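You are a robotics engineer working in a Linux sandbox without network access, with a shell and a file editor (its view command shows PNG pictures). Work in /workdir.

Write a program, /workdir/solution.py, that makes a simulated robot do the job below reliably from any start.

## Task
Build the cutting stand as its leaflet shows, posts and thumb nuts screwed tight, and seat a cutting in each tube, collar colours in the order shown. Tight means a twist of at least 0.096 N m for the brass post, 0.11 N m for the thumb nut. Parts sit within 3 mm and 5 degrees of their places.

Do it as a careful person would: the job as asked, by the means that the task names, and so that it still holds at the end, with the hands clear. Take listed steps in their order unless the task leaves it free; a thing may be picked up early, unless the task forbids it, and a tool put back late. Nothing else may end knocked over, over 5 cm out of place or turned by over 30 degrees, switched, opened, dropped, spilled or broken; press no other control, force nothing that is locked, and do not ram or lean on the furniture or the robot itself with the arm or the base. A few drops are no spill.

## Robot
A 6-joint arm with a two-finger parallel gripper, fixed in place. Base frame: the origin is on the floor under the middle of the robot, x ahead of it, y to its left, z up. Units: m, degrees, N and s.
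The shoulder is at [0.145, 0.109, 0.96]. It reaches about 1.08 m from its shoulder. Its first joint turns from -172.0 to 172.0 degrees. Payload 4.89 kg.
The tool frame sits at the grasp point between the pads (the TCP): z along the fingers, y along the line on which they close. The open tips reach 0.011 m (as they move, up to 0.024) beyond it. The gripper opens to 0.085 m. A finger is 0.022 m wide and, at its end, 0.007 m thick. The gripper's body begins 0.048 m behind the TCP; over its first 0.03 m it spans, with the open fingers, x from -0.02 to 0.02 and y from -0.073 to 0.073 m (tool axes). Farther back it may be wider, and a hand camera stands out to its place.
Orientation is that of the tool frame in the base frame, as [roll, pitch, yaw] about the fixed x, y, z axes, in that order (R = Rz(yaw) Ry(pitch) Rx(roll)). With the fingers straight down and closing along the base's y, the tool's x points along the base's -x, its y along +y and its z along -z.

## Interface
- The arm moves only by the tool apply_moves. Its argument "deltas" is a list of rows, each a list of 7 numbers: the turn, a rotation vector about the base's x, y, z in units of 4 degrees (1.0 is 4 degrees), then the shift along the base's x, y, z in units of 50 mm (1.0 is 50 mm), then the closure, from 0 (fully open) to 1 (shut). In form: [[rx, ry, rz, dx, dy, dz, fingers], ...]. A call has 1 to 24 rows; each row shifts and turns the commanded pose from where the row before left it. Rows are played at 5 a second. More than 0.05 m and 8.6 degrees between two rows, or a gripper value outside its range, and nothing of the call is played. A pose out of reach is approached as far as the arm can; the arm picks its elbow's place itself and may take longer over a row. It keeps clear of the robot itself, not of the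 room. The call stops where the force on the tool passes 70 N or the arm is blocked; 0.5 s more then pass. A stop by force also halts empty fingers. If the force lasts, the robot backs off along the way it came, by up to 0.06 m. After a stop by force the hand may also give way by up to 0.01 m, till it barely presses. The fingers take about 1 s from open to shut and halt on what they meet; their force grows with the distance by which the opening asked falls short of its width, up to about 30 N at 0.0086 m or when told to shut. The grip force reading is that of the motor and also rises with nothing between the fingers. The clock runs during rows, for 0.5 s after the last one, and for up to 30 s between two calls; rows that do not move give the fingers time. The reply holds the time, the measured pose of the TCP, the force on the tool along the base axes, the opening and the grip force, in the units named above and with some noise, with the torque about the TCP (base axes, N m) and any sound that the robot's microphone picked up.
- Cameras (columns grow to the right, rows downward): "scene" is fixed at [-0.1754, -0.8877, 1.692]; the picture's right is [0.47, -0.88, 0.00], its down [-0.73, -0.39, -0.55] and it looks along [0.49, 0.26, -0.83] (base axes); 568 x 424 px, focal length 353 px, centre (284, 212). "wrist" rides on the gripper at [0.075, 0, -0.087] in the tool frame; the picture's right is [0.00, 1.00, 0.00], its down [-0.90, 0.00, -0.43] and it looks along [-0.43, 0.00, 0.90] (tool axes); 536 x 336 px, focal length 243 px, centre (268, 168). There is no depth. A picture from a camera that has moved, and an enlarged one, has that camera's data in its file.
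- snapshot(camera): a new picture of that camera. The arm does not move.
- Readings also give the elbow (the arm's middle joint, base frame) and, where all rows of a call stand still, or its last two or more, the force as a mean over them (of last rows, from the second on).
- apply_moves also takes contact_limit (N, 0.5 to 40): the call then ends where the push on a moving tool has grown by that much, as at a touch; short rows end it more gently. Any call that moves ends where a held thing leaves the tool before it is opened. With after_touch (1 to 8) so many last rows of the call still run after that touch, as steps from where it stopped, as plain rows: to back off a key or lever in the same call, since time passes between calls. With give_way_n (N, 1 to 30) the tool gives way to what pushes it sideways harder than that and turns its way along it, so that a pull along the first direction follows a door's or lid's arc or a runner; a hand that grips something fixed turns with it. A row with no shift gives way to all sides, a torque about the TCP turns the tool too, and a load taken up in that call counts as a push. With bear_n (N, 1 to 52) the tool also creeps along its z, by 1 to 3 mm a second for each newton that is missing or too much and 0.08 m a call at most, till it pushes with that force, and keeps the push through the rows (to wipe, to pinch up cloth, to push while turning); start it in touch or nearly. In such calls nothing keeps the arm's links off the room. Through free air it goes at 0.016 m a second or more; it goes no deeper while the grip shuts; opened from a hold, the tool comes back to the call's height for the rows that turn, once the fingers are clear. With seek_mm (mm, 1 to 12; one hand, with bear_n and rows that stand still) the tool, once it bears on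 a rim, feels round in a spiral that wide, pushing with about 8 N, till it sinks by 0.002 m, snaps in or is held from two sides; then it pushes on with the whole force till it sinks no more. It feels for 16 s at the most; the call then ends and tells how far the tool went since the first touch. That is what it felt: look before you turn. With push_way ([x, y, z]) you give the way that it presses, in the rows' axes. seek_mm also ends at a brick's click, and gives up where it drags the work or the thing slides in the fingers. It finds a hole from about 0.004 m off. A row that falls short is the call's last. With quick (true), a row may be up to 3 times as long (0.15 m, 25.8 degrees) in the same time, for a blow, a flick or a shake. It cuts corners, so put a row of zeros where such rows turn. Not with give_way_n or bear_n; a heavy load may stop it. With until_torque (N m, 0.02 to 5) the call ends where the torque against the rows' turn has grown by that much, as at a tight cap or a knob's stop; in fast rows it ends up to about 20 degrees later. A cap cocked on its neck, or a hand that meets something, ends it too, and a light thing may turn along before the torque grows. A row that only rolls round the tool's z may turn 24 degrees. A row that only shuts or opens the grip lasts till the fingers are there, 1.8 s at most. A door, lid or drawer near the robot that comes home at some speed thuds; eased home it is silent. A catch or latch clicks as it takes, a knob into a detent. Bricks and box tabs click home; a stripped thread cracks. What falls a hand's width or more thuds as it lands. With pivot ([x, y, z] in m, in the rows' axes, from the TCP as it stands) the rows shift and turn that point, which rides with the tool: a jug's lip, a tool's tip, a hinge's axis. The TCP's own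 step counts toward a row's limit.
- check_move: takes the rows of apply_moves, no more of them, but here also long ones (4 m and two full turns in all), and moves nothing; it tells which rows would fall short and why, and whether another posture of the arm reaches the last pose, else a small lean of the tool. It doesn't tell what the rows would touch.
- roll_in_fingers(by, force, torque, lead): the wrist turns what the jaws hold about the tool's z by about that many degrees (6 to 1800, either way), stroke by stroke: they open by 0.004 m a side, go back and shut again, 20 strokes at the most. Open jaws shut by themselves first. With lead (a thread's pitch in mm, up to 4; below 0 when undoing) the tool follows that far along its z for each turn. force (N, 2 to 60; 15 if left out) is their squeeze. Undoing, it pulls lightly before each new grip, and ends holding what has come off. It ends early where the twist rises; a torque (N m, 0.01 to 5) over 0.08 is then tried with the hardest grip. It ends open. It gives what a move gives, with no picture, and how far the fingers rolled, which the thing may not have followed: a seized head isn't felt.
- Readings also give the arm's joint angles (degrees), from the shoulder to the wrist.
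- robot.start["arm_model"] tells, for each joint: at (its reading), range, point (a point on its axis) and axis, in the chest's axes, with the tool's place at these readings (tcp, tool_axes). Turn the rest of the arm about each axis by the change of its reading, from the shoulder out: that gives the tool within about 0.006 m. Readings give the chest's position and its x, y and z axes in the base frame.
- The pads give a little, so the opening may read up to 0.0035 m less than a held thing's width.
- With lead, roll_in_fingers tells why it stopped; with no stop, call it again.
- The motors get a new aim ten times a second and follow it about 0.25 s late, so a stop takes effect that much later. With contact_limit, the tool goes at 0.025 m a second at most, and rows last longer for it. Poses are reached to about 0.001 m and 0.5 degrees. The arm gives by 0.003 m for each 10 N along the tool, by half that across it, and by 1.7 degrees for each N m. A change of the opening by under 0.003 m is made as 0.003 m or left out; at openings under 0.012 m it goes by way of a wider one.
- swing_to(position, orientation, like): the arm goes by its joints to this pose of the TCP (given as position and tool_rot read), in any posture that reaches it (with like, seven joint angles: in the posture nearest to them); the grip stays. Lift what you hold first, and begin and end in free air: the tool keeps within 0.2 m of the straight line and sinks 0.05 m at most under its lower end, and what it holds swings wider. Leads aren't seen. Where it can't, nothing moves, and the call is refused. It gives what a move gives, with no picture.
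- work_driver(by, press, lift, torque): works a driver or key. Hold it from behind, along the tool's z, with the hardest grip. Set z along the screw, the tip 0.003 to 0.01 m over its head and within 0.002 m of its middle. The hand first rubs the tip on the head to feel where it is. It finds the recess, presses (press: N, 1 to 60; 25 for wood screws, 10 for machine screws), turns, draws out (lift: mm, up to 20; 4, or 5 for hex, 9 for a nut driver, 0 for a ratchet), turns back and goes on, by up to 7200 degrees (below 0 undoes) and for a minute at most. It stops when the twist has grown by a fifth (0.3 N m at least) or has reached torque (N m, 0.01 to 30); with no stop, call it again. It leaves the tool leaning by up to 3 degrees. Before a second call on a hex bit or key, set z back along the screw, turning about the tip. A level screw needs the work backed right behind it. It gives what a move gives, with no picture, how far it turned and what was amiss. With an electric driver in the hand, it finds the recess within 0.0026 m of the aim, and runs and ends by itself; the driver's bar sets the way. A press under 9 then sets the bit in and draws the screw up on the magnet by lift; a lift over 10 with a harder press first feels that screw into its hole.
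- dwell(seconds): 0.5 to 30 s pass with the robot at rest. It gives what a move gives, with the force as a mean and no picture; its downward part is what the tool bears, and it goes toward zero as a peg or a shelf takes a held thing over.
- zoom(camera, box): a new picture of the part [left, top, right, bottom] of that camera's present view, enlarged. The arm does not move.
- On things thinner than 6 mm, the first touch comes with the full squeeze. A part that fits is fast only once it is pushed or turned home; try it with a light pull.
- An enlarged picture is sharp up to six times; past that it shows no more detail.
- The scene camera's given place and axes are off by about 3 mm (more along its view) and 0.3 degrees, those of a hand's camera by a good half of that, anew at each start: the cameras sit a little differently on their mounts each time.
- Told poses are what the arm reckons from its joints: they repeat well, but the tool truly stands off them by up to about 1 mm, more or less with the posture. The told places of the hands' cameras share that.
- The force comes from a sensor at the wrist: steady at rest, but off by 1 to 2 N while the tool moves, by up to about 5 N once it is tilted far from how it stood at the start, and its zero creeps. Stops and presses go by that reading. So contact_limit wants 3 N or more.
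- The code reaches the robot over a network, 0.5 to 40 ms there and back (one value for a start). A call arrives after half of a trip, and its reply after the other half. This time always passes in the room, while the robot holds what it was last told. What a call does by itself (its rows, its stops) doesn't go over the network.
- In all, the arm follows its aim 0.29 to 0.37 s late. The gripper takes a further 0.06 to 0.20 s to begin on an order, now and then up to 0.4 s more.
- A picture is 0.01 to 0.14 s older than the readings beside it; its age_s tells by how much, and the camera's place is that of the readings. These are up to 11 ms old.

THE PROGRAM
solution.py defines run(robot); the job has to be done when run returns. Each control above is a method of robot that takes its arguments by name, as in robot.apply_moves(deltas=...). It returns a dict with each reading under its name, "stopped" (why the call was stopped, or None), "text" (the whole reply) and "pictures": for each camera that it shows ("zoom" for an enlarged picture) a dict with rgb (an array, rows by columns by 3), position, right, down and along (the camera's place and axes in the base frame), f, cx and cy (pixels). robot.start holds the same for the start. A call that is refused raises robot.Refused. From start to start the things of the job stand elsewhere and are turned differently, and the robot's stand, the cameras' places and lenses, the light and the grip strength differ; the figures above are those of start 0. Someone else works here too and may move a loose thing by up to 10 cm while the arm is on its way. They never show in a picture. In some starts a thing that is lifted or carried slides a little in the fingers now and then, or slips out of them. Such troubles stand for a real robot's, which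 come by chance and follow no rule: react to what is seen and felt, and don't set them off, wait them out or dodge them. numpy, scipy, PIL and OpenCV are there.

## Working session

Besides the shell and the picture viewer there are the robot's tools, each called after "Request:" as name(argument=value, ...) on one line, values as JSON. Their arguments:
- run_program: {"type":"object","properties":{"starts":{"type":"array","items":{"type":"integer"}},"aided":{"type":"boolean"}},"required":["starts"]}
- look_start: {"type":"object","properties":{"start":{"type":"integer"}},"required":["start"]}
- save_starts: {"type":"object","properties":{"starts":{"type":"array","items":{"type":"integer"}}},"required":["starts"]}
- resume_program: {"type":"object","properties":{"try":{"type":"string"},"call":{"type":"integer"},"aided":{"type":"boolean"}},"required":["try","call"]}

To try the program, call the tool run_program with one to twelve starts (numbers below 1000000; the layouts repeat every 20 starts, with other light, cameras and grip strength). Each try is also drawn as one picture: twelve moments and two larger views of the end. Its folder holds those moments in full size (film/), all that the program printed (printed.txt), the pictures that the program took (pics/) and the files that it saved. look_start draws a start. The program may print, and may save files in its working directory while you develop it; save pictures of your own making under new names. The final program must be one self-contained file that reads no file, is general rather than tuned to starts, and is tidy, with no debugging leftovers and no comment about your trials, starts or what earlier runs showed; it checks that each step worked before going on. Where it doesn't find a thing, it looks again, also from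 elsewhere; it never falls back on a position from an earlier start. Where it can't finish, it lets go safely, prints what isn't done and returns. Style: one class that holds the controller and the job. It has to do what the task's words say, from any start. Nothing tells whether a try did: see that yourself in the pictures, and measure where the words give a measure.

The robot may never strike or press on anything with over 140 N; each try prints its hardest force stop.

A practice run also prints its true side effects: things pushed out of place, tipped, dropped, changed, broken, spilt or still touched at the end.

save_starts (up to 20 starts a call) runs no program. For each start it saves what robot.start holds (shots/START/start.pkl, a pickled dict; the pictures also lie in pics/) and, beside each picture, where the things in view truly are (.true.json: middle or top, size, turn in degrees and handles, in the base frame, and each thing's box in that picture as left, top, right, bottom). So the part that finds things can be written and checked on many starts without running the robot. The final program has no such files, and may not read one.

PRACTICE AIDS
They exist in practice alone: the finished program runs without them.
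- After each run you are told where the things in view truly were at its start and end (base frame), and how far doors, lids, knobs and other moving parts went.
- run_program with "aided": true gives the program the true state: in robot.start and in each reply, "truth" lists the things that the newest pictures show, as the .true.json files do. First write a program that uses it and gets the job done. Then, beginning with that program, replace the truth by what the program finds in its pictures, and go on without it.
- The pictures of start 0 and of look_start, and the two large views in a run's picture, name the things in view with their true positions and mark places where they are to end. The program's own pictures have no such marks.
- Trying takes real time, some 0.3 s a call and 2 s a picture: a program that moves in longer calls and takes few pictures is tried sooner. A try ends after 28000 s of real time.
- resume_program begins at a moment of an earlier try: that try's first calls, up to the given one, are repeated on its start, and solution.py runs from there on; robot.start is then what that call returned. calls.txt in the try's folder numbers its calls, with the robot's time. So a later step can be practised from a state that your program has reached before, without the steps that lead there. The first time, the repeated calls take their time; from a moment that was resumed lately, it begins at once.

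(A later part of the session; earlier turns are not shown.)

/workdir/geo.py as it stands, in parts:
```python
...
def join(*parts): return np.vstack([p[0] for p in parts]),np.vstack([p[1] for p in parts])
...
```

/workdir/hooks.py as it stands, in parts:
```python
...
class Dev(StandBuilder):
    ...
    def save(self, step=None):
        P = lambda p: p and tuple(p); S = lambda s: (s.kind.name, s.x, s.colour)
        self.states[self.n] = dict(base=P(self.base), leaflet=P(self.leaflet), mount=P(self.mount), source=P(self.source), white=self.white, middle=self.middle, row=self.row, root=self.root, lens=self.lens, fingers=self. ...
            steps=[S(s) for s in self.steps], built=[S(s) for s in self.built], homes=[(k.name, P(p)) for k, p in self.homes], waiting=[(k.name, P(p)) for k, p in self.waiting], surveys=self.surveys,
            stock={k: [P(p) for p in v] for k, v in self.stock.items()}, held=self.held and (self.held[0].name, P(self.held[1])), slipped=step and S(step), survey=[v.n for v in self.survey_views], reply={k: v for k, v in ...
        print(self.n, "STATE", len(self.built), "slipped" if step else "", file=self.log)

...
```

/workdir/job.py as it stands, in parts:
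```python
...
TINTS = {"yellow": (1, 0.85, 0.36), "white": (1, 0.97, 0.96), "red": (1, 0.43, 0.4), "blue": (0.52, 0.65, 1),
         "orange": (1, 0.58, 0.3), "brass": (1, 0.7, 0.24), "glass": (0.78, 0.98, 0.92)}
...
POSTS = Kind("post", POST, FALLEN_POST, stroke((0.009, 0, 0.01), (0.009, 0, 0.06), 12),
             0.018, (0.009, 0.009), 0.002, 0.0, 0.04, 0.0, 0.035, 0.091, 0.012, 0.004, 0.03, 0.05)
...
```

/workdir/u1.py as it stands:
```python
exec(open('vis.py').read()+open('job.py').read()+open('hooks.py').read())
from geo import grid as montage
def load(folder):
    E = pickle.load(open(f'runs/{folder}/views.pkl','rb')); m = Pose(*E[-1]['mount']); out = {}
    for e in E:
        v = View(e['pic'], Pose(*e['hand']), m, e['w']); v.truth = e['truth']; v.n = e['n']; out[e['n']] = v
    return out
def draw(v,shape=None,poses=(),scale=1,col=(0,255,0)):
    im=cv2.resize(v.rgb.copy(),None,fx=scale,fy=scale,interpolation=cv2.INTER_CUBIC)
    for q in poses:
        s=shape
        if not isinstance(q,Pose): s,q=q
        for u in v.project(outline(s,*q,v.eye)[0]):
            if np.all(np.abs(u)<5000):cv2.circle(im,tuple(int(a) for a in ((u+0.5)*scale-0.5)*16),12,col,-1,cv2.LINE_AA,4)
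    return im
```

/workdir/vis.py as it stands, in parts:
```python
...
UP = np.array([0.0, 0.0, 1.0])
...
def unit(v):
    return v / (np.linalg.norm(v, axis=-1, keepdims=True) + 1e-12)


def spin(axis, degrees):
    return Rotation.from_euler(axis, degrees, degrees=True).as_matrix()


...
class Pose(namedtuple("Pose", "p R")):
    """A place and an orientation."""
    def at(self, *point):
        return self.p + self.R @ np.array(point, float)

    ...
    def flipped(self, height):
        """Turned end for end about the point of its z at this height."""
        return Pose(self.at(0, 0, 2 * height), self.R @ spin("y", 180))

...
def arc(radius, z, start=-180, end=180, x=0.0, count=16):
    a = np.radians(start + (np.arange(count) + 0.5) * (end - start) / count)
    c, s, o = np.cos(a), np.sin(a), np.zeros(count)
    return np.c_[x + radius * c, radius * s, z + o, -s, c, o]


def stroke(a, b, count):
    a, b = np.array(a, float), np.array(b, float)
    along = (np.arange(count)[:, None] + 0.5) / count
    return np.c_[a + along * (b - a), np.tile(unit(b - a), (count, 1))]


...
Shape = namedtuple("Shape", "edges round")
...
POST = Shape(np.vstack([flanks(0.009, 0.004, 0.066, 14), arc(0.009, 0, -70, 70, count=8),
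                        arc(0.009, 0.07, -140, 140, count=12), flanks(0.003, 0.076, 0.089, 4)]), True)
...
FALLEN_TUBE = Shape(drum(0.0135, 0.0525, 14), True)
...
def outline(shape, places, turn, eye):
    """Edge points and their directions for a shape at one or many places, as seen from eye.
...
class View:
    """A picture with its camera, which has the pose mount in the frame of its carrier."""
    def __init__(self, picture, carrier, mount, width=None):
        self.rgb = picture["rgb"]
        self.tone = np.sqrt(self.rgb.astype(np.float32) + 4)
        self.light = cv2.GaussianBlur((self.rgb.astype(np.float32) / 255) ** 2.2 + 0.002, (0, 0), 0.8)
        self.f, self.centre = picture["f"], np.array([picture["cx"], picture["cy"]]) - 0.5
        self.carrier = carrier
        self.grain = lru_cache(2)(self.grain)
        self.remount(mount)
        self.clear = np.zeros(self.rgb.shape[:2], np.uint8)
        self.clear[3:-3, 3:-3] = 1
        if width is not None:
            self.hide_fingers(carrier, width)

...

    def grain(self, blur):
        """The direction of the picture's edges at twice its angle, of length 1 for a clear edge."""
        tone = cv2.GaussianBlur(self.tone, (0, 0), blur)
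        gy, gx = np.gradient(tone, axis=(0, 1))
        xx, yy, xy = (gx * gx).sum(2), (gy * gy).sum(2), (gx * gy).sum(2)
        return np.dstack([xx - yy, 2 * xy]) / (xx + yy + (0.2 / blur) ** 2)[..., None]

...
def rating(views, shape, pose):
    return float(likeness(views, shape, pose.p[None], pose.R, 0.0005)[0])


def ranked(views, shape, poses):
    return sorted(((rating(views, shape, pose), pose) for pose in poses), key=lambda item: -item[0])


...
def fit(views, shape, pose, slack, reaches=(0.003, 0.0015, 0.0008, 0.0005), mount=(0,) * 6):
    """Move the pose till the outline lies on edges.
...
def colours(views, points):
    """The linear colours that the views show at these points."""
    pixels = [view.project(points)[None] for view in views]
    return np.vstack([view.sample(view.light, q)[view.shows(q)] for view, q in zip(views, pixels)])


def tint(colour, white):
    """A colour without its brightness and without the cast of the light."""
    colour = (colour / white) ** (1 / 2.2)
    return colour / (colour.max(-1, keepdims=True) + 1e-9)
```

View /workdir/view/a.png

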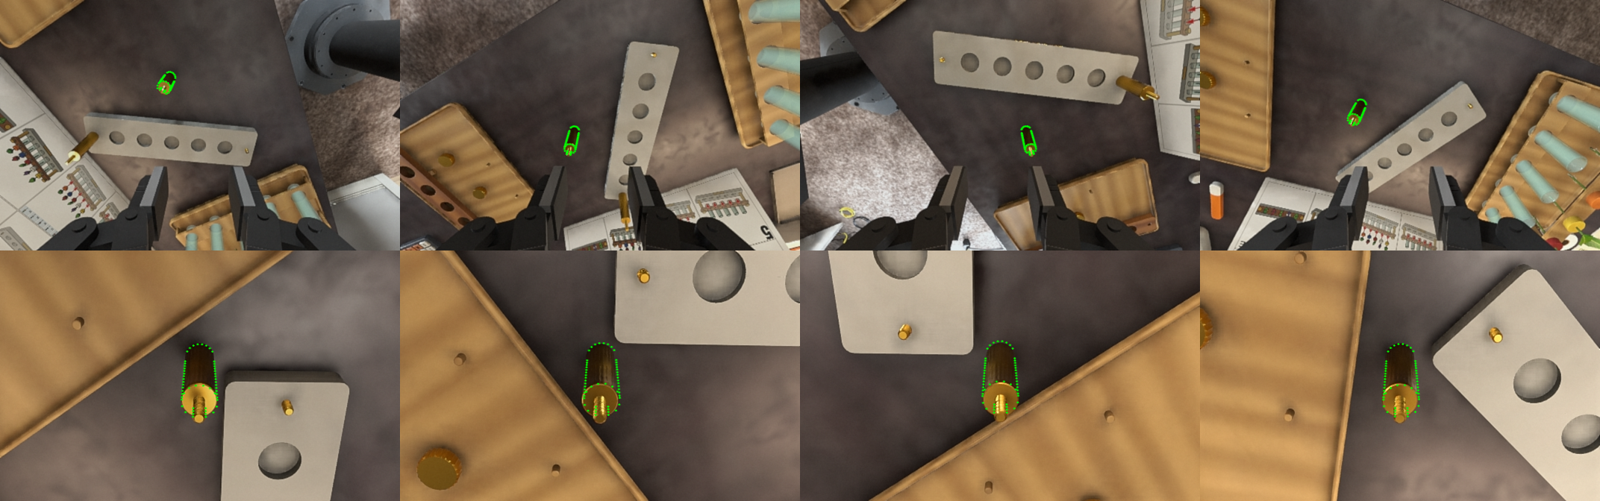

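```bash
cd /workdir && cat drops.py | head -50; cat x1.py | head -60; python3 - <<'EOF'
import pickle
for f in ('020_start83','020_start88','020_start96','023_start83','023_start88'):
    D=pickle.load(open(f'/workdir/runs/{f}/drops.pkl','rb'))
    print(f,len(D))
    for d in D: print('  ',str(d)[:260])
EOF
```

```text
def run(robot):
    b = Dev(robot)
    rng = np.random.default_rng(int(abs(robot.start["position"][0]) * 1e4))
    D = []
    try:
        b.find_base(); b.find_front()
        b.steps = [Step(POSTS, x, None) for x in STUDS] + [Step(NUTS, x, None) for x in STUDS] + [Step(RAILS, 0.0, None)] + [Step(TUBES, x, None) for x in WELLS] + [Step(CUTTINGS, x, c) for x, c in zip(WELLS, COLLARS)]
        b.find_row()
        for k in (POSTS, NUTS, RAILS, TUBES): b.candidates(k, None)
        for i in (2, 0, 5, 10, 3, 1, 6, 11, 12, 4):
            step = b.steps[i]
            try:
                b.fetch(step)
            except (Slipped, Unfinished) as e:
                b.note("fail", repr(e)); b.held = None; continue
            f = rng.choice([0, 0.15, 0.35, 0.6, 0.85])
            way = (b.base.p - b.hand.p) * [1, 1, 0]
            b.travel(Pose(np.r_[(b.hand.p + f * way)[:2], b.cruise(b.hand.R) - (0.06 if f == 0 and step.kind in (POSTS, NUTS, RAILS) else 0)], b.hand.R))
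            b.held = None; at = b.hand.p
            b.fingers = closure(step.kind.width + 0.012)
            b.shift(0.1 * unit(way) * (f > 0), rest=5); b.play([], 10)
            point = np.r_[(at + 0.04 * unit(way) * (f > 0))[:2], TABLE + 0.02]
            az = b.azimuth(point)
            n0 = len(b.views)
            b.fingers = 0.0
            b.look(point, az + np.array([0]), 0.34, 12, 0.2); b.look(point, az + np.array([75, -75]), 0.34, 25, 0.2, 2)
            D.append(dict(kind=step.kind.name, colour=step.colour, point=point, f=f, views=list(range(n0, len(b.views)))))
    except Exception as e:
        traceback.print_exc(file=b.log); print("CRASH", repr(e))
    pickle.dump(b.views, open("views.pkl", "wb")); pickle.dump(D, open("drops.pkl", "wb"))


def run(robot):
    b = Dev(robot)
    D = []
    first = robot.start["position"][0] > 0 and True
    try:
        b.find_base(); b.find_front()
        b.steps = [Step(TUBES, x, None) for x in WELLS] + [Step(CUTTINGS, x, c) for x, c in zip(WELLS, COLLARS)]
        b.find_row(); b.candidates(TUBES, None)
        for w in (0.024, 0.021, 0.018):
            b.grip(0.04); b.grip(w); b.play([], 4); b.note("empty", w, b.reply["grip_width"], b.reply["finger_force"])
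        for i, widths in ((5, (0.04, 0.021, 0.04, 0.020)), (6, (0.04, 0.018, 0.04, 0.0)), (7, None)):
            step = b.steps[i]
            b.fetch(step); b.feel(b.hand.p[2] - step.kind.lift + 0.001); b.held = None
            if widths:
                for w in widths:
                    b.grip(w); b.play([], 4); b.note("collar", step.colour, w, b.reply["grip_width"], b.reply["finger_force"]); b.picture(b.hand.at(0, 0, 0.02), 0.03)
            else:
                b.grip(0.04); b.shift(0.02 * UP); b.grip(0); b.play([], 4); b.note("stem", step.colour, b.reply["grip_width"], b.reply["finger_force"]); b.picture(b.hand.at(0, 0, 0.02), 0.03)
            b.let_go(CUTTINGS)
        az = b.azimuth(b.base.p)
        near = b.across()[0]
        spots = [(b.base.p - 0.075 * spin("z", near)[:, 0] + 0.03 * spin("z", near)[:, 1], TABLE, near + 90), (b.base.at(-0.03, 0.024, 0), b.base.p[2], b.base.yaw),
                 (b.base.p - 0.075 * spin("z", near)[:, 0] - 0.03 * spin("z", near)[:, 1], TABLE, near - 90)]
        for i, (p, z, way) in enumerate(spots):
            step = b.steps[i]
            b.fetch(step)
            part = Pose(np.r_[p[:2], z + 0.012], spin("z", way) @ spin("y", 42))
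            hs = [part.turned(t - (bearing(b.held[1].R.T[:, 1]) - 90)).times(b.held[1].inverse()) for t in (180, 0)]
            hs = [h for h in hs if h.at(1, 0, 0)[2] > h.p[2]] + hs
            h = next((h for h in hs if b.feasible(h)), None)
            if h is None: b.note("no"); b.withdraw(); continue
            b.travel(h.raised(0.02)); b.feel(h.p[2] - 0.01, 3); b.held = None; b.grip(0.05); b.play([h.raised(0.1)], 8)
            c = np.r_[p[:2], z + 0.0135] + 0.05 * spin("z", way)[:, 0]
            n0 = len(b.views); b.fingers = 0.0
            b.look(c, [az], 0.22, 10, 0.075)
            for hd in (0, 180, 35, 215, -35, 145): b.look(c, [way + hd], 0.22, 42, 0.055)
            D.append(dict(way=way, c=c, views=list(range(n0, len(b.views)))))
    except Exception as e:
        traceback.print_exc(file=b.log); print("CRASH", repr(e))
    b.withdraw()
    pickle.dump(b.views, open("views.pkl", "wb")); pickle.dump(D, open("drops.pkl", "wb"))
020_start83 9
   {'kind': 'thumb nut', 'colour': None, 'point': array([ 0.32083102, -0.61123755,  0.77      ]), 'f': np.float64(0.85), 'views': [16, 17, 18]}
   {'kind': 'post', 'colour': None, 'point': array([ 0.15677197, -0.70788087,  0.77      ]), 'f': np.float64(0.15), 'views': [22, 23, 24]}
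   {'kind': 'cutting', 'colour': 'yellow', 'point': array([ 0.50355863, -0.43871967,  0.77      ]), 'f': np.float64(0.15), 'views': [30, 31, 32]}
   {'kind': 'thumb nut', 'colour': None, 'point': array([ 0.1964847 , -0.72020245,  0.77      ]), 'f': np.float64(0.35), 'views': [36, 37, 38]}
   {'kind': 'post', 'colour': None, 'point': array([ 0.23910375, -0.71024084,  0.77      ]), 'f': np.float64(0.35), 'views': [42, 43, 44]}
   {'kind': 'tube', 'colour': None, 'point': array([ 0.34869979, -0.551981  ,  0.77      ]), 'f': np.float64(0.6), 'views': [48, 49, 50]}
   {'kind': 'cutting', 'colour': 'white', 'point': array([ 0.33675827, -0.5905859 ,  0.77      ]), 'f': np.float64(0.85), 'views': [54, 55, 56]}
   {'kind': 'cutting', 'colour': 'red', 'point': array([ 0.6144, -0.4178,  0.77  ]), 'f': np.float64(0.0), 'views': [60, 61, 62]}
   {'kind': 'rail', 'colour': None, 'point': array([ 0.31507069, -0.62008597,  0.77      ]), 'f': np.float64(0.85), 'views': [66, 67, 68]}
020_start88 10
   {'kind': 'thumb nut', 'colour': None, 'point': array([ 0.34312467, -0.70111549,  0.77      ]), 'f': np.float64(0.85), 'views': [18, 19, 20]}
   {'kind': 'post', 'colour': None, 'point': array([ 0.29605921, -0.71934116,  0.77      ]), 'f': np.float64(0.6), 'views': [24, 25, 26]}
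   {'kind': 'tube', 'colour': None, 'point': array([ 0.37304848, -0.52057974,  0.77      ]), 'f': np.float64(0.35), 'views': [30, 31, 32]}
   {'kind': 'cutting', 'colour': 'yellow', 'point': array([ 0.36170865, -0.68730225,  0.77      ]), 'f': np.float64(0.85), 'views': [36, 37, 38]}
   {'kind': 'thumb nut', 'colour': None, 'point': array([ 0.1112, -0.8572,  0.77  ]), 'f': np.float64(0.0), 'views': [42, 43, 44]}
   {'kind': 'post', 'colour': None, 'point': array([ 0.23851236, -0.79955651,  0.77      ]), 'f': np.float64(0.15), 'views': [48, 49, 50]}
   {'kind': 'tube', 'colour': None, 'point': array([ 0.41275665, -0.48928733,  0.77      ]), 'f': np.float64(0.15), 'views': [54, 55, 56]}
   {'kind': 'cutting', 'colour': 'white', 'point': array([ 0.4734, -0.2865,  0.77  ]), 'f': np.float64(0.0), 'views': [60, 61, 62]}
   {'kind': 'cutting', 'colour': 'red', 'point': array([ 0.645 , -0.4662,  0.77  ]), 'f': np.float64(0.0), 'views': [66, 67, 68]}
   {'kind': 'rail', 'colour': None, 'point': array([ 0.0528, -0.9071,  0.77  ]), 'f': np.float64(0.0), 'views': [72, 73, 74]}
020_start96 10
   {'kind': 'thumb nut', 'colour': None, 'point': array([ 0.26425464, -0.60138685,  0.77      ]), 'f': np.float64(0.35), 'views': [17, 18, 19]}
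   {'kind': 'post', 'colour': None, 'point': array([ 0.3698687 , -0.56858553,  0.77      ]), 'f': np.float64(0.6), 'views': [23, 24, 25]}
   {'kind': 'tube', 'colour': None, 'point': array([ 0.4475926 , -0.39143281,  0.77      ]), 'f': np.float64(0.35), 'views': [29, 30, 31]}
   {'kind': 'cutting', 'colour': 'yellow', 'point': array([ 0.49749994, -0.47536228,  0.77      ]), 'f': np.float64(0.6), 'views': [35, 36, 37]}
   {'kind': 'thumb nut', 'colour': None, 'point': array([ 0.4225188 , -0.54728957,  0.77      ]), 'f': np.float64(0.85), 'views': [41, 42, 43]}
   {'kind': 'post', 'colour': None, 'point': array([ 0.38738366, -0.58183837,  0.77      ]), 'f': np.float64(0.6), 'views': [47, 48, 49]}
   {'kind': 'tube', 'colour': None, 'point': array([ 0.48578941, -0.36832678,  0.77      ]), 'f': np.float64(0.15), 'views': [53, 54, 55]}
   {'kind': 'cutting', 'colour': 'white', 'point': array([ 0.51529653, -0.26452487,  0.77      ]), 'f': np.float64(0.15), 'views': [59, 60, 61]}
   {'kind': 'cutting', 'colour': 'red', 'point': array([ 0.7204, -0.346 ,  0.77  ]), 'f': np.float64(0.0), 'views': [65, 66, 67]}
   {'kind': 'rail', 'colour': None, 'point': array([ 0.33893156, -0.61051189,  0.77      ]), 'f': np.float64(0.6), 'views': [71, 72, 73]}
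023_start83 2
   {'way': np.float64(102.54758749599176), 'c': array([ 0.24159377, -0.54314671,  0.7635    ]), 'views': [34, 35, 36, 37, 38]}
   {'way': 102.54758749599176, 'c': array([ 0.3044107 , -0.59063389,  0.78516259]), 'views': [42, 43, 44, 45, 46, 47]}
023_start88 3
   {'way': np.float64(9.557326056129625), 'c': array([ 0.41747709, -0.61192078,  0.7635    ]), 'views': [36, 37, 38, 39, 40, 41]}
   {'way': -170.44267394387037, 'c': array([ 0.3353025 , -0.72615009,  0.78504828]), 'views': [45, 46, 47, 48, 49, 50]}
   {'way': np.float64(-170.44267394387037), 'c': array([ 0.2596979 , -0.63848627,  0.7635    ]), 'views': [54, 55, 56, 57, 58, 59, 60]}
```

```bash
cd /workdir && cat > u3.py <<'EOF'
exec(open('u1.py').read())
from PIL import Image
ims=[]
for f in ('023_start83','023_start88'):
    V=list(load(f).values())
    for d in pickle.load(open(f'runs/{f}/drops.pkl','rb')):
        ims+=[V[i].rgb for i in d['views'][:3]]
montage(ims,3,'view/a.png')
i=Image.open('view/a.png');i.resize((1200,int(1200*i.size[1]/i.size[0]))).save('view/a.png')
EOF
python3 u3.py
```

```text
(no output)
```

View /workdir/view/a.png

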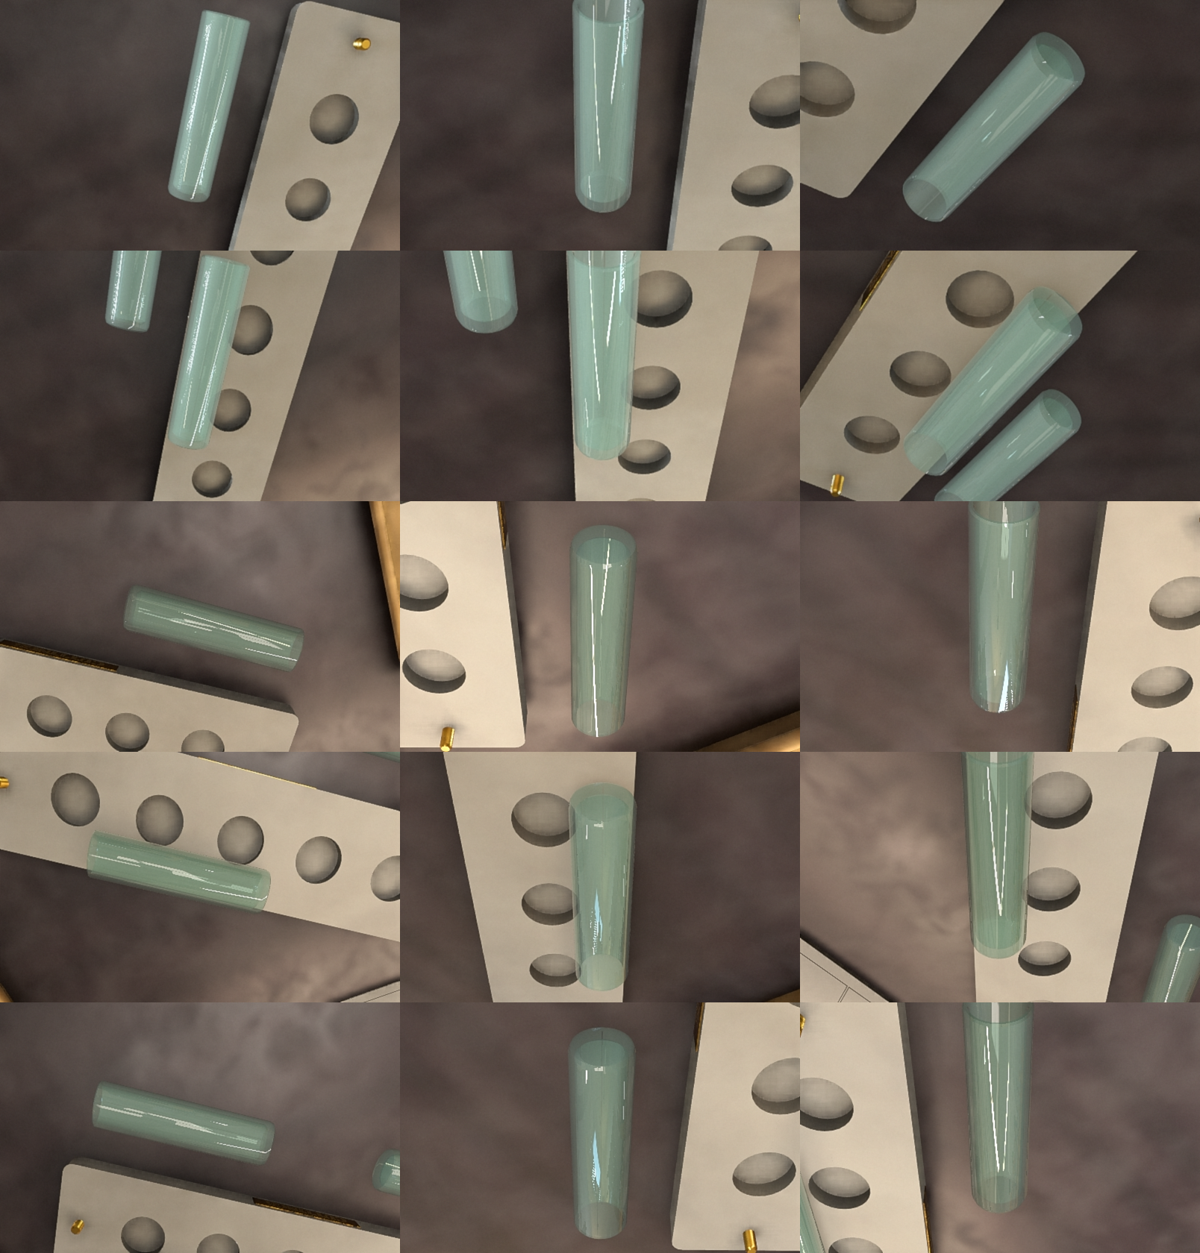

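```bash
cd /workdir && cat > u4.py <<'EOF'
exec(open('u1.py').read())
# lying tubes: colour and end cues
for f in ('023_start83','023_start88'):
    V=list(load(f).values()); white=pickle.load(open(f'runs/{f}/views.pkl','rb'))[-1]['white']
    for d in pickle.load(open(f'runs/{f}/drops.pkl','rb')):
        vs=[V[i] for i in d['views']]
        ts=[t for v in vs for t in v.truth if 'glass' in t['name'] and t['tilt']>60]
        t=min(ts,key=lambda t:np.linalg.norm(np.array(t['centre'])-d['c'])); c=np.array(t['centre'])
        ps=[fit(vs,FALLEN_TUBE,Pose(c,spin('z',d['way']+a)@spin('y',90)),(.003,.003,.003,.1,.1,0),(0.005, 0.003, 0.0015, 0.0008, 0.0005)) for a in (-20,-10,0,10,20)]
        s,p=ranked(vs,FALLEN_TUBE,ps)[0]; p=Pose(p.at(0,0,-.0525),p.R)
        skin=Shape(np.vstack([stroke((.0117,y,.015),(.0117,y,.095),8) for y in (-.0067,.0067)]),True)
        T=tint(np.vstack([colours([v],outline(skin,*p,v.eye)[0]) for v in vs]),white)
        print(f,round(s,2),'tint',np.median(T,0).round(2),'g-r',np.percentile(T[:,1]-T[:,0],[10,50,90]).round(2))
        for v in vs:
            out=[]
            for e in (p,p.flipped(.0525)):
                facing=-unit(v.eye-e.p)@e.R[:,2]
                disc=np.vstack([arc(r,0.001)[:,:3] for r in (.002,.005,.008)])
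                col=colours([v],e.p+disc@e.R.T)
                if len(col)<20: out.append('   -   ');continue
                tt=tint(col,white)
                ring=[round(rating([v],Shape(arc(.0115,z,count=24),False),e),2) for z in (0,.002,.003,.004)]
                out.append(f"face {facing:+.2f} g-r {np.median(tt[:,1]-tt[:,0]):.3f} ring {ring}")
            print('    closed',out[0],'| open',out[1])
EOF
python3 u4.py
```

```text
023_start83 0.79 tint [0.74 0.94 1.  ] g-r [0.17 0.2  0.21]
    closed face -0.31 g-r 0.161 ring [0.4, 0.0, -0.05, -0.03] | open face -0.04 g-r 0.194 ring [0.89, -0.27, -0.36, -0.35]
    closed face -0.73 g-r 0.195 ring [0.43, 0.14, 0.12, 0.18] | open face +0.54 g-r 0.156 ring [0.06, -0.08, -0.12, -0.17]
    closed face +0.44 g-r 0.239 ring [0.47, 0.13, -0.06, -0.08] | open face -0.66 g-r 0.147 ring [0.49, 0.05, 0.05, 0.02]
    closed face +0.45 g-r 0.239 ring [0.43, 0.26, 0.03, -0.05] | open face -0.66 g-r 0.161 ring [0.58, 0.09, -0.02, 0.0]
    closed face -0.64 g-r 0.188 ring [0.45, 0.07, 0.02, 0.06] | open face +0.40 g-r 0.159 ring [0.39, -0.18, -0.29, -0.19]
023_start83 0.61 tint [0.75 0.95 1.  ] g-r [0.17 0.21 0.22]
    closed face -0.31 g-r 0.160 ring [0.22, 0.12, -0.05, -0.12] | open face -0.07 g-r 0.192 ring [0.54, -0.1, -0.28, -0.28]
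    closed face -0.74 g-r 0.213 ring [0.32, 0.24, 0.16, 0.14] | open    -   
    closed face +0.44 g-r 0.220 ring [0.34, 0.15, 0.06, -0.01] | open face -0.68 g-r 0.156 ring [0.18, 0.02, 0.02, -0.0]
    closed face -0.63 g-r 0.215 ring [0.21, 0.13, 0.06, 0.03] | open face +0.37 g-r 0.165 ring [0.56, -0.11, -0.19, -0.12]
    closed face +0.44 g-r 0.214 ring [0.31, 0.23, 0.0, 0.01] | open face -0.67 g-r 0.166 ring [0.32, 0.09, 0.1, 0.05]
    closed face -0.64 g-r 0.213 ring [0.36, 0.14, 0.05, 0.06] | open face +0.38 g-r 0.160 ring [0.41, -0.13, -0.23, -0.14]
023_start88 0.57 tint [0.82 1.   1.  ] g-r [0.12 0.18 0.2 ]
    closed face -0.10 g-r 0.114 ring [0.41, 0.11, 0.06, 0.05] | open face -0.26 g-r 0.126 ring [0.33, -0.32, -0.29, -0.23]
    closed face +0.60 g-r 0.217 ring [0.29, 0.26, 0.05, 0.05] | open face -0.76 g-r 0.102 ring [-0.01, -0.02, -0.01, -0.03]
    closed face -0.72 g-r 0.119 ring [0.28, 0.15, -0.07, -0.18] | open face +0.53 g-r 0.122 ring [-0.02, 0.1, -0.04, -0.05]
    closed face +0.45 g-r 0.197 ring [0.27, 0.11, -0.05, -0.02] | open face -0.66 g-r 0.106 ring [0.03, -0.11, -0.07, -0.04]
    closed face -0.62 g-r 0.132 ring [0.31, 0.19, 0.17, -0.04] | open face +0.37 g-r 0.126 ring [0.3, -0.13, -0.17, -0.16]
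    closed face +0.46 g-r 0.204 ring [0.33, 0.15, -0.01, -0.08] | open face -0.67 g-r 0.112 ring [0.07, -0.07, -0.11, -0.07]
023_start88 0.6 tint [0.8  1.   0.97] g-r [0.16 0.2  0.21]
    closed face -0.19 g-r 0.141 ring [0.13, -0.0, -0.06, -0.15] | open face -0.19 g-r 0.144 ring [0.17, -0.06, -0.18, -0.15]
    closed face +0.57 g-r 0.197 ring [0.33, 0.33, 0.2, 0.09] | open face -0.76 g-r 0.141 ring [0.29, 0.03, 0.05, 0.03]
    closed face -0.74 g-r 0.202 ring [0.12, 0.2, 0.26, 0.35] | open    -   
    closed face +0.44 g-r 0.187 ring [0.36, 0.05, -0.05, -0.03] | open face -0.67 g-r 0.155 ring [0.15, -0.07, -0.04, -0.04]
    closed face -0.64 g-r 0.198 ring [0.07, 0.12, 0.13, 0.12] | open face +0.38 g-r 0.147 ring [0.23, -0.05, -0.05, -0.13]
    closed face -0.64 g-r 0.214 ring [0.19, -0.02, -0.01, 0.11] | open face +0.37 g-r 0.148 ring [0.13, -0.01, -0.18, -0.27]
023_start88 0.57 tint [0.81 1.   1.  ] g-r [0.15 0.18 0.2 ]
    closed face -0.18 g-r 0.136 ring [0.25, 0.08, 0.0, -0.07] | open face -0.18 g-r 0.143 ring [0.45, -0.17, -0.15, -0.13]
    closed face +0.59 g-r 0.220 ring [0.43, 0.16, 0.02, 0.05] | open face -0.76 g-r 0.115 ring [0.33, 0.06, 0.01, 0.04]
    closed face -0.73 g-r 0.149 ring [0.22, 0.01, -0.06, -0.03] | open face +0.54 g-r 0.127 ring [0.1, 0.22, -0.04, -0.24]
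    closed face +0.44 g-r 0.217 ring [0.4, 0.02, -0.09, -0.05] | open face -0.66 g-r 0.135 ring [0.4, -0.12, -0.1, -0.02]
    closed face -0.63 g-r 0.120 ring [0.24, 0.05, -0.04, -0.01] | open face +0.40 g-r 0.123 ring [0.31, -0.05, -0.2, -0.3]
    closed face +0.44 g-r 0.192 ring [0.46, 0.1, 0.03, 0.05] | open face -0.66 g-r 0.114 ring [0.48, 0.14, -0.07, -0.08]
    closed face -0.63 g-r 0.169 ring [0.28, 0.12, -0.03, -0.02] | open face +0.39 g-r 0.126 ring [0.33, -0.04, -0.25, -0.29]
```

```bash
cd /workdir && cat > u5.py <<'EOF'
exec(open('u1.py').read())
import glob
def tints(vs,skin,p,white): return tint(np.vstack([colours([v],outline(Shape(skin,True),*p,v.eye)[0]) for v in vs]),white)
W=lambda f:pickle.load(open(f'runs/{f}/views.pkl','rb'))[-1]['white']
for f,ns,p in (('024_start83',(78,80,82,84),(.224,-.638,.75)),('024_start88',(102,104,106,108),(.2,-.778,.75)),('024_start88',(94,96,98,100),(.2,-.778,.75))):
    V=load(f);vs=[V[n] for n in ns];p=fit(vs,POST,Pose(np.array(p),np.eye(3)),(.003,.003,0,0,0,0))
    for name,skin in (('body',POSTS.skin),('top',arc(.0065,.07,-120,120))):
        T=tints(vs,skin,p,W(f));print(f,name,round(rating(vs,POST,p),2),np.percentile(T,[20,50,80],0).round(2).tolist(),np.mean(np.linalg.norm(T-TINTS['brass'],axis=1)<.19).round(2))
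skin=np.vstack([stroke((.0117,y,.045),(.0117,y,.095),6) for y in (-.0067,.0067)])
for f in sorted(glob.glob('runs/022*')):
    f=f[5:];V=load(f);out=[]
    if 'white' not in pickle.load(open(f'runs/{f}/views.pkl','rb'))[-1]: white=None
    else: white=W(f)
    if white is None: print(f,'no white');continue
    for v in V.values():
        for t in v.truth:
            if 'glass' in t['name'] and t['tilt']<5:
                T=tints([v],skin,Pose(np.array(t['centre'])-.0525*UP,np.eye(3)),white)
                if len(T)>8: out.append(np.median(T[:,1]-T[:,0]))
    print(f,len(out),np.percentile(out,[2,10,30,50]).round(2))
for f in ('024_start96','023_start83','023_start88','020_start96'):
    V=load(f);out=[];white=pickle.load(open(f'runs/{f}/views.pkl','rb'))[-1].get('white')
    if white is None: continue
    for v in V.values():
        for t in v.truth:
            if 'glass' in t['name'] and t['tilt']<5:
                T=tints([v],skin,Pose(np.array(t['centre'])-.0525*UP,np.eye(3)),white)
                if len(T)>8: out.append(np.median(T[:,1]-T[:,0]))
    print(f,len(out),np.percentile(out,[2,10,30,50]).round(2))
EOF
sed -i "s/E\[-1\]\['mount'\]); out/E[-1]['mount']); out/" u1.py; python3 u5.py 2>&1 | tail -25
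```

```text
(no output)
```

```bash
cd /workdir && python3 u5.py; echo rc $?; ls -la u5.py u1.py; head -3 u5.py; df -h . | tail -1; free -g | head -2
```

```text
rc 137
-rw-r--r-- 1 agent agent  766 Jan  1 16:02 u1.py
-rw-r--r-- 1 agent agent 1886 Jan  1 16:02 u5.py
exec(open('u1.py').read())
import glob
def tints(vs,skin,p,white): return tint(np.vstack([colours([v],outline(Shape(skin,True),*p,v.eye)[0]) for v in vs]),white)
/dev/vda        252G  5.5G   76G   7% /
               total        used        free      shared  buff/cache   available
Mem:               3           0           3           0           0           3bash:  6948 Killed                     python3 u5.py
```

```bash
cd /workdir && python3 - <<'EOF'
s=open('vis.py').read()
s=s.replace("        self.grain = lru_cache(2)(self.grain)\n","")
s=s.replace("    def grain(self, blur):","    @lru_cache(16)\n    def grain(self, blur):")
open('vis.py','w').write(s)
s=open('u1.py').read()
s=s.replace('''def load(folder):
    E = pickle.load(open(f'runs/{folder}/views.pkl','rb')); m = Pose(*E[-1]['mount']); out = {}
    for e in E:
        v = View(e['pic'], Pose(*e['hand']), m, e['w']); v.truth = e['truth']; v.n = e['n']; out[e['n']] = v
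    return out
''','''class load:
    def __init__(s, folder):
        E = pickle.load(open(f'runs/{folder}/views.pkl','rb')); s.m = Pose(*E[-1]['mount']); s.E = {e['n']: e for e in E}; s.white = E[-1].get('white'); s.ns = list(s.E)
    def __getitem__(s, n):
        e = s.E[n]; v = View(e['pic'], Pose(*e['hand']), s.m, e['w']); v.truth = e['truth']; v.n = n; return v
    def values(s):
        return (s[n] for n in s.E)
''')
open('u1.py','w').write(s)
EOF
python3 u5.py; echo rc $?
```

```text
024_start83 body 0.73 [[1.0, 0.72, 0.46], [1.0, 0.73, 0.51], [1.0, 0.77, 0.55]] 0.0
024_start83 top 0.73 [[1.0, 0.75, 0.3], [1.0, 0.78, 0.33], [1.0, 0.82, 0.37]] 0.92
024_start88 body 0.83 [[1.0, 0.69, 0.42], [1.0, 0.72, 0.46], [1.0, 0.73, 0.51]] 0.21
024_start88 top 0.83 [[1.0, 0.74, 0.26], [1.0, 0.75, 0.27], [1.0, 0.8, 0.29]] 0.89
024_start88 body 0.73 [[1.0, 0.7, 0.38], [1.0, 0.74, 0.43], [1.0, 0.77, 0.51]] 0.42
024_start88 top 0.73 [[1.0, 0.75, 0.29], [1.0, 0.76, 0.32], [1.0, 0.79, 0.34]] 1.0
022_start100 229 [-0.3  -0.27 -0.26 -0.15]
022_start101 204 [-0.3  -0.29 -0.28 -0.27]
022_start102 224 [-0.29 -0.28 -0.26 -0.1 ]
022_start104 131 [-0.29 -0.27 -0.26 -0.25]
022_start106 130 [-0.31 -0.29 -0.27 -0.26]
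022_start107 156 [-0.29 -0.27 -0.26 -0.25]
022_start109 204 [-0.28 -0.26 -0.23 -0.09]
022_start111 100 [-0.04 -0.03  0.05  0.08]
022_start114 212 [-0.3  -0.29 -0.27 -0.04]
022_start115 172 [-0.29 -0.27 -0.25 -0.21]
022_start85 344 [-0.42 -0.3  -0.28 -0.26]
022_start99 157 [-0.28 -0.26 -0.25 -0.24]
024_start96 196 [-0.29 -0.26 -0.2  -0.08]
023_start83 37 [0.01 0.06 0.12 0.16]
023_start88 44 [-0.1  -0.09 -0.05  0.04]
020_start96 72 [-0.11 -0.08 -0.    0.07]
rc 0
```

```bash
cd /workdir && cat > u6.py <<'EOF'
exec(open('u1.py').read())
import glob
def tints(vs,skin,p,white): return tint(np.vstack([colours([v],outline(Shape(skin,True),*p,v.eye)[0]) for v in vs]),white)
skin=np.vstack([stroke((.0117,y,.07),(.0117,y,.1),6) for y in (-.0067,.0067)])
V=load('022_start104'); print({t['name'] for e in V.E.values() for t in e['truth']})
import re
for f in sorted(glob.glob('runs/022*'))+['runs/024_start96']:
    f=f[5:];V=load(f);out={}
    for l in open(f'runs/{f}/log.txt'):
        m=re.match(r'(\d+) \S+ (close|over|placed) tube (\S+) \[(.*?)\]',l)
        if m and int(m[1]) in V.E:
            T=tints([V[int(m[1])]],skin,Pose(np.array(m[4].split(),float),np.eye(3)),V.white)
            out.setdefault(m[2],[]).append(f"{float(m[3]):.2f}/{np.median(T[:,1]-T[:,0]):.2f}")
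    print(f,{k:' '.join(v) for k,v in out.items() if k!='over'})
EOF
python3 u6.py
```

```text
{'pothos cutting', 'tube rail', 'pilea cutting', 'inch plant cutting', 'brass post', 'stand base', 'thumb nut', 'coleus cutting', 'glass tube', 'mint cutting'}
022_start100 {'close': '0.85/0.12 0.84/0.09 0.85/0.09 0.82/0.06 0.40/-0.13 0.83/0.08', 'placed': '0.61/-0.29 0.58/-0.30 0.61/-0.30 0.60/-0.29 0.62/-0.26'}
022_start101 {'close': '0.79/-0.05 0.81/-0.07 0.81/-0.08 0.79/-0.07 0.77/-0.09', 'placed': '0.55/-0.26 0.57/-0.29 0.58/-0.29 0.51/-0.26 0.55/-0.28'}
022_start102 {'close': '0.75/-0.02 0.75/-0.02 0.76/-0.04 0.79/-0.02 0.79/-0.02 0.74/-0.02', 'placed': '0.56/-0.09 0.62/-0.29 0.62/-0.17 0.54/-0.19 0.60/-0.27'}
022_start104 {'close': '0.80/-0.06 0.79/-0.08 0.78/-0.07 0.78/-0.07 0.75/-0.09', 'placed': '0.62/-0.29 0.64/-0.28 0.66/-0.29 0.65/-0.18 0.60/-0.27'}
022_start106 {'close': '0.76/-0.07 0.76/-0.08 0.76/-0.07 0.75/-0.07 0.69/-0.07', 'placed': '0.61/-0.26 0.62/-0.27 0.56/-0.16 0.64/-0.22 0.63/-0.28'}
022_start107 {'close': '0.75/-0.07 0.80/-0.09 0.78/-0.07 0.76/-0.08 0.78/-0.09', 'placed': '0.60/-0.22 0.61/-0.23 0.65/-0.28 0.60/-0.19 0.60/-0.24'}
022_start109 {'close': '0.81/-0.06 0.81/-0.06 0.81/-0.06 0.79/-0.05 0.80/-0.07 0.77/-0.09', 'placed': '0.62/-0.26 0.60/-0.18 0.67/-0.30 0.56/-0.14 0.61/-0.26'}
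022_start111 {}
022_start114 {'close': '0.79/0.03 0.79/0.01 0.80/0.00 0.81/-0.00 0.79/-0.01', 'placed': '0.61/-0.11 0.57/-0.21 0.57/-0.27 0.56/-0.26 0.50/-0.19'}
022_start115 {'close': '0.80/-0.02 0.78/-0.04 0.74/-0.05 0.75/-0.05 0.75/-0.08', 'placed': '0.57/-0.10 0.59/-0.13 0.64/-0.21 0.55/-0.12 0.61/-0.29'}
022_start85 {'close': '0.83/0.06 0.81/0.06 0.82/0.06 0.81/0.07 0.74/0.03', 'placed': '0.66/-0.28 0.59/-0.16 0.59/-0.28 0.53/-0.19 0.49/-0.09'}
022_start99 {'close': '0.79/-0.00 0.78/-0.03 0.73/-0.03 0.76/-0.03 0.76/-0.05', 'placed': '0.53/-0.12 0.62/-0.23 0.63/-0.24 0.59/-0.27 0.44/-0.21'}
024_start96 {'close': '0.81/-0.02 0.78/-0.04 0.75/-0.05 0.78/-0.06 0.78/-0.08 0.55/-0.22 0.43/-0.18', 'placed': '0.62/-0.14 0.61/-0.30 0.62/-0.31 0.04/-0.30 0.21/-0.19 -0.04/-0.33 0.14/-0.19 0.59/-0.31'}
```

```bash
cd /workdir && cat > u7.py <<'EOF'
import re,glob,sys,numpy as np
out={}
for f in sorted(sum((glob.glob(f'runs/{p}*/log.txt') for p in sys.argv[1:]),[])):
    for l in open(f):
        m=re.match(r'(\d+) \S+ (close|over|placed|examined) (\D+?) (-?\d\.\d+) \[(.*?)\].*ERR \[(.*?)\]',l)
        if m:
            e=np.array(m[6].split(),float); ok=np.hypot(*e[:2])<(8 if m[3]=='cutting' else 2.5)
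            out.setdefault((m[2],m[3],ok),[]).append(float(m[4]))
for k in sorted(out): print(k,len(out[k]),np.round(np.sort(out[k])[:5] if k[2] else np.sort(out[k])[::-1][:6],2),round(np.median(out[k]),2))
EOF
python3 u7.py 013 022 024
```

```text
('close', 'cutting', np.False_) 2 [0.54 0.51] 0.53
('close', 'cutting', np.True_) 79 [0.44 0.45 0.45 0.46 0.46] 0.56
('close', 'post', np.True_) 53 [0.77 0.79 0.8  0.8  0.81] 0.85
('close', 'rail', np.True_) 23 [0.79 0.82 0.82 0.82 0.82] 0.84
('close', 'thumb nut', np.True_) 45 [0.66 0.66 0.67 0.68 0.68] 0.76
('close', 'tube', np.False_) 3 [0.55 0.43 0.4 ] 0.43
('close', 'tube', np.True_) 102 [0.66 0.68 0.69 0.7  0.71] 0.78
('examined', 'post', np.False_) 86 [0.56 0.55 0.55 0.55 0.55 0.55] 0.5
('examined', 'post', np.True_) 1 [0.79] 0.79
('examined', 'tube', np.False_) 15 [0.48 0.45 0.4  0.39 0.39 0.38] 0.37
('examined', 'tube', np.True_) 1 [0.68] 0.68
('over', 'cutting', np.True_) 79 [-0.04  0.09  0.1   0.1   0.11] 0.7
('over', 'post', np.True_) 53 [0.76 0.76 0.77 0.78 0.79] 0.82
('over', 'rail', np.True_) 23 [0.82 0.83 0.83 0.85 0.86] 0.87
('over', 'thumb nut', np.False_) 3 [-0.01 -0.06 -0.07] -0.06
('over', 'thumb nut', np.True_) 42 [0.71 0.72 0.72 0.74 0.74] 0.84
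('over', 'tube', np.False_) 2 [0.45 0.08] 0.26
('over', 'tube', np.True_) 102 [0.54 0.62 0.63 0.64 0.64] 0.73
('placed', 'cutting', np.True_) 100 [0.4  0.4  0.4  0.43 0.44] 0.66
('placed', 'post', np.False_) 3 [0. 0. 0.] 0.0
('placed', 'post', np.True_) 49 [0.77 0.78 0.79 0.79 0.79] 0.87
('placed', 'rail', np.True_) 22 [0.78 0.8  0.8  0.81 0.81] 0.84
('placed', 'thumb nut', np.True_) 40 [0.56 0.56 0.62 0.67 0.69] 0.79
('placed', 'tube', np.False_) 4 [ 0.21  0.14  0.04 -0.04] 0.09
('placed', 'tube', np.True_) 96 [0.44 0.46 0.49 0.49 0.5 ] 0.6
```

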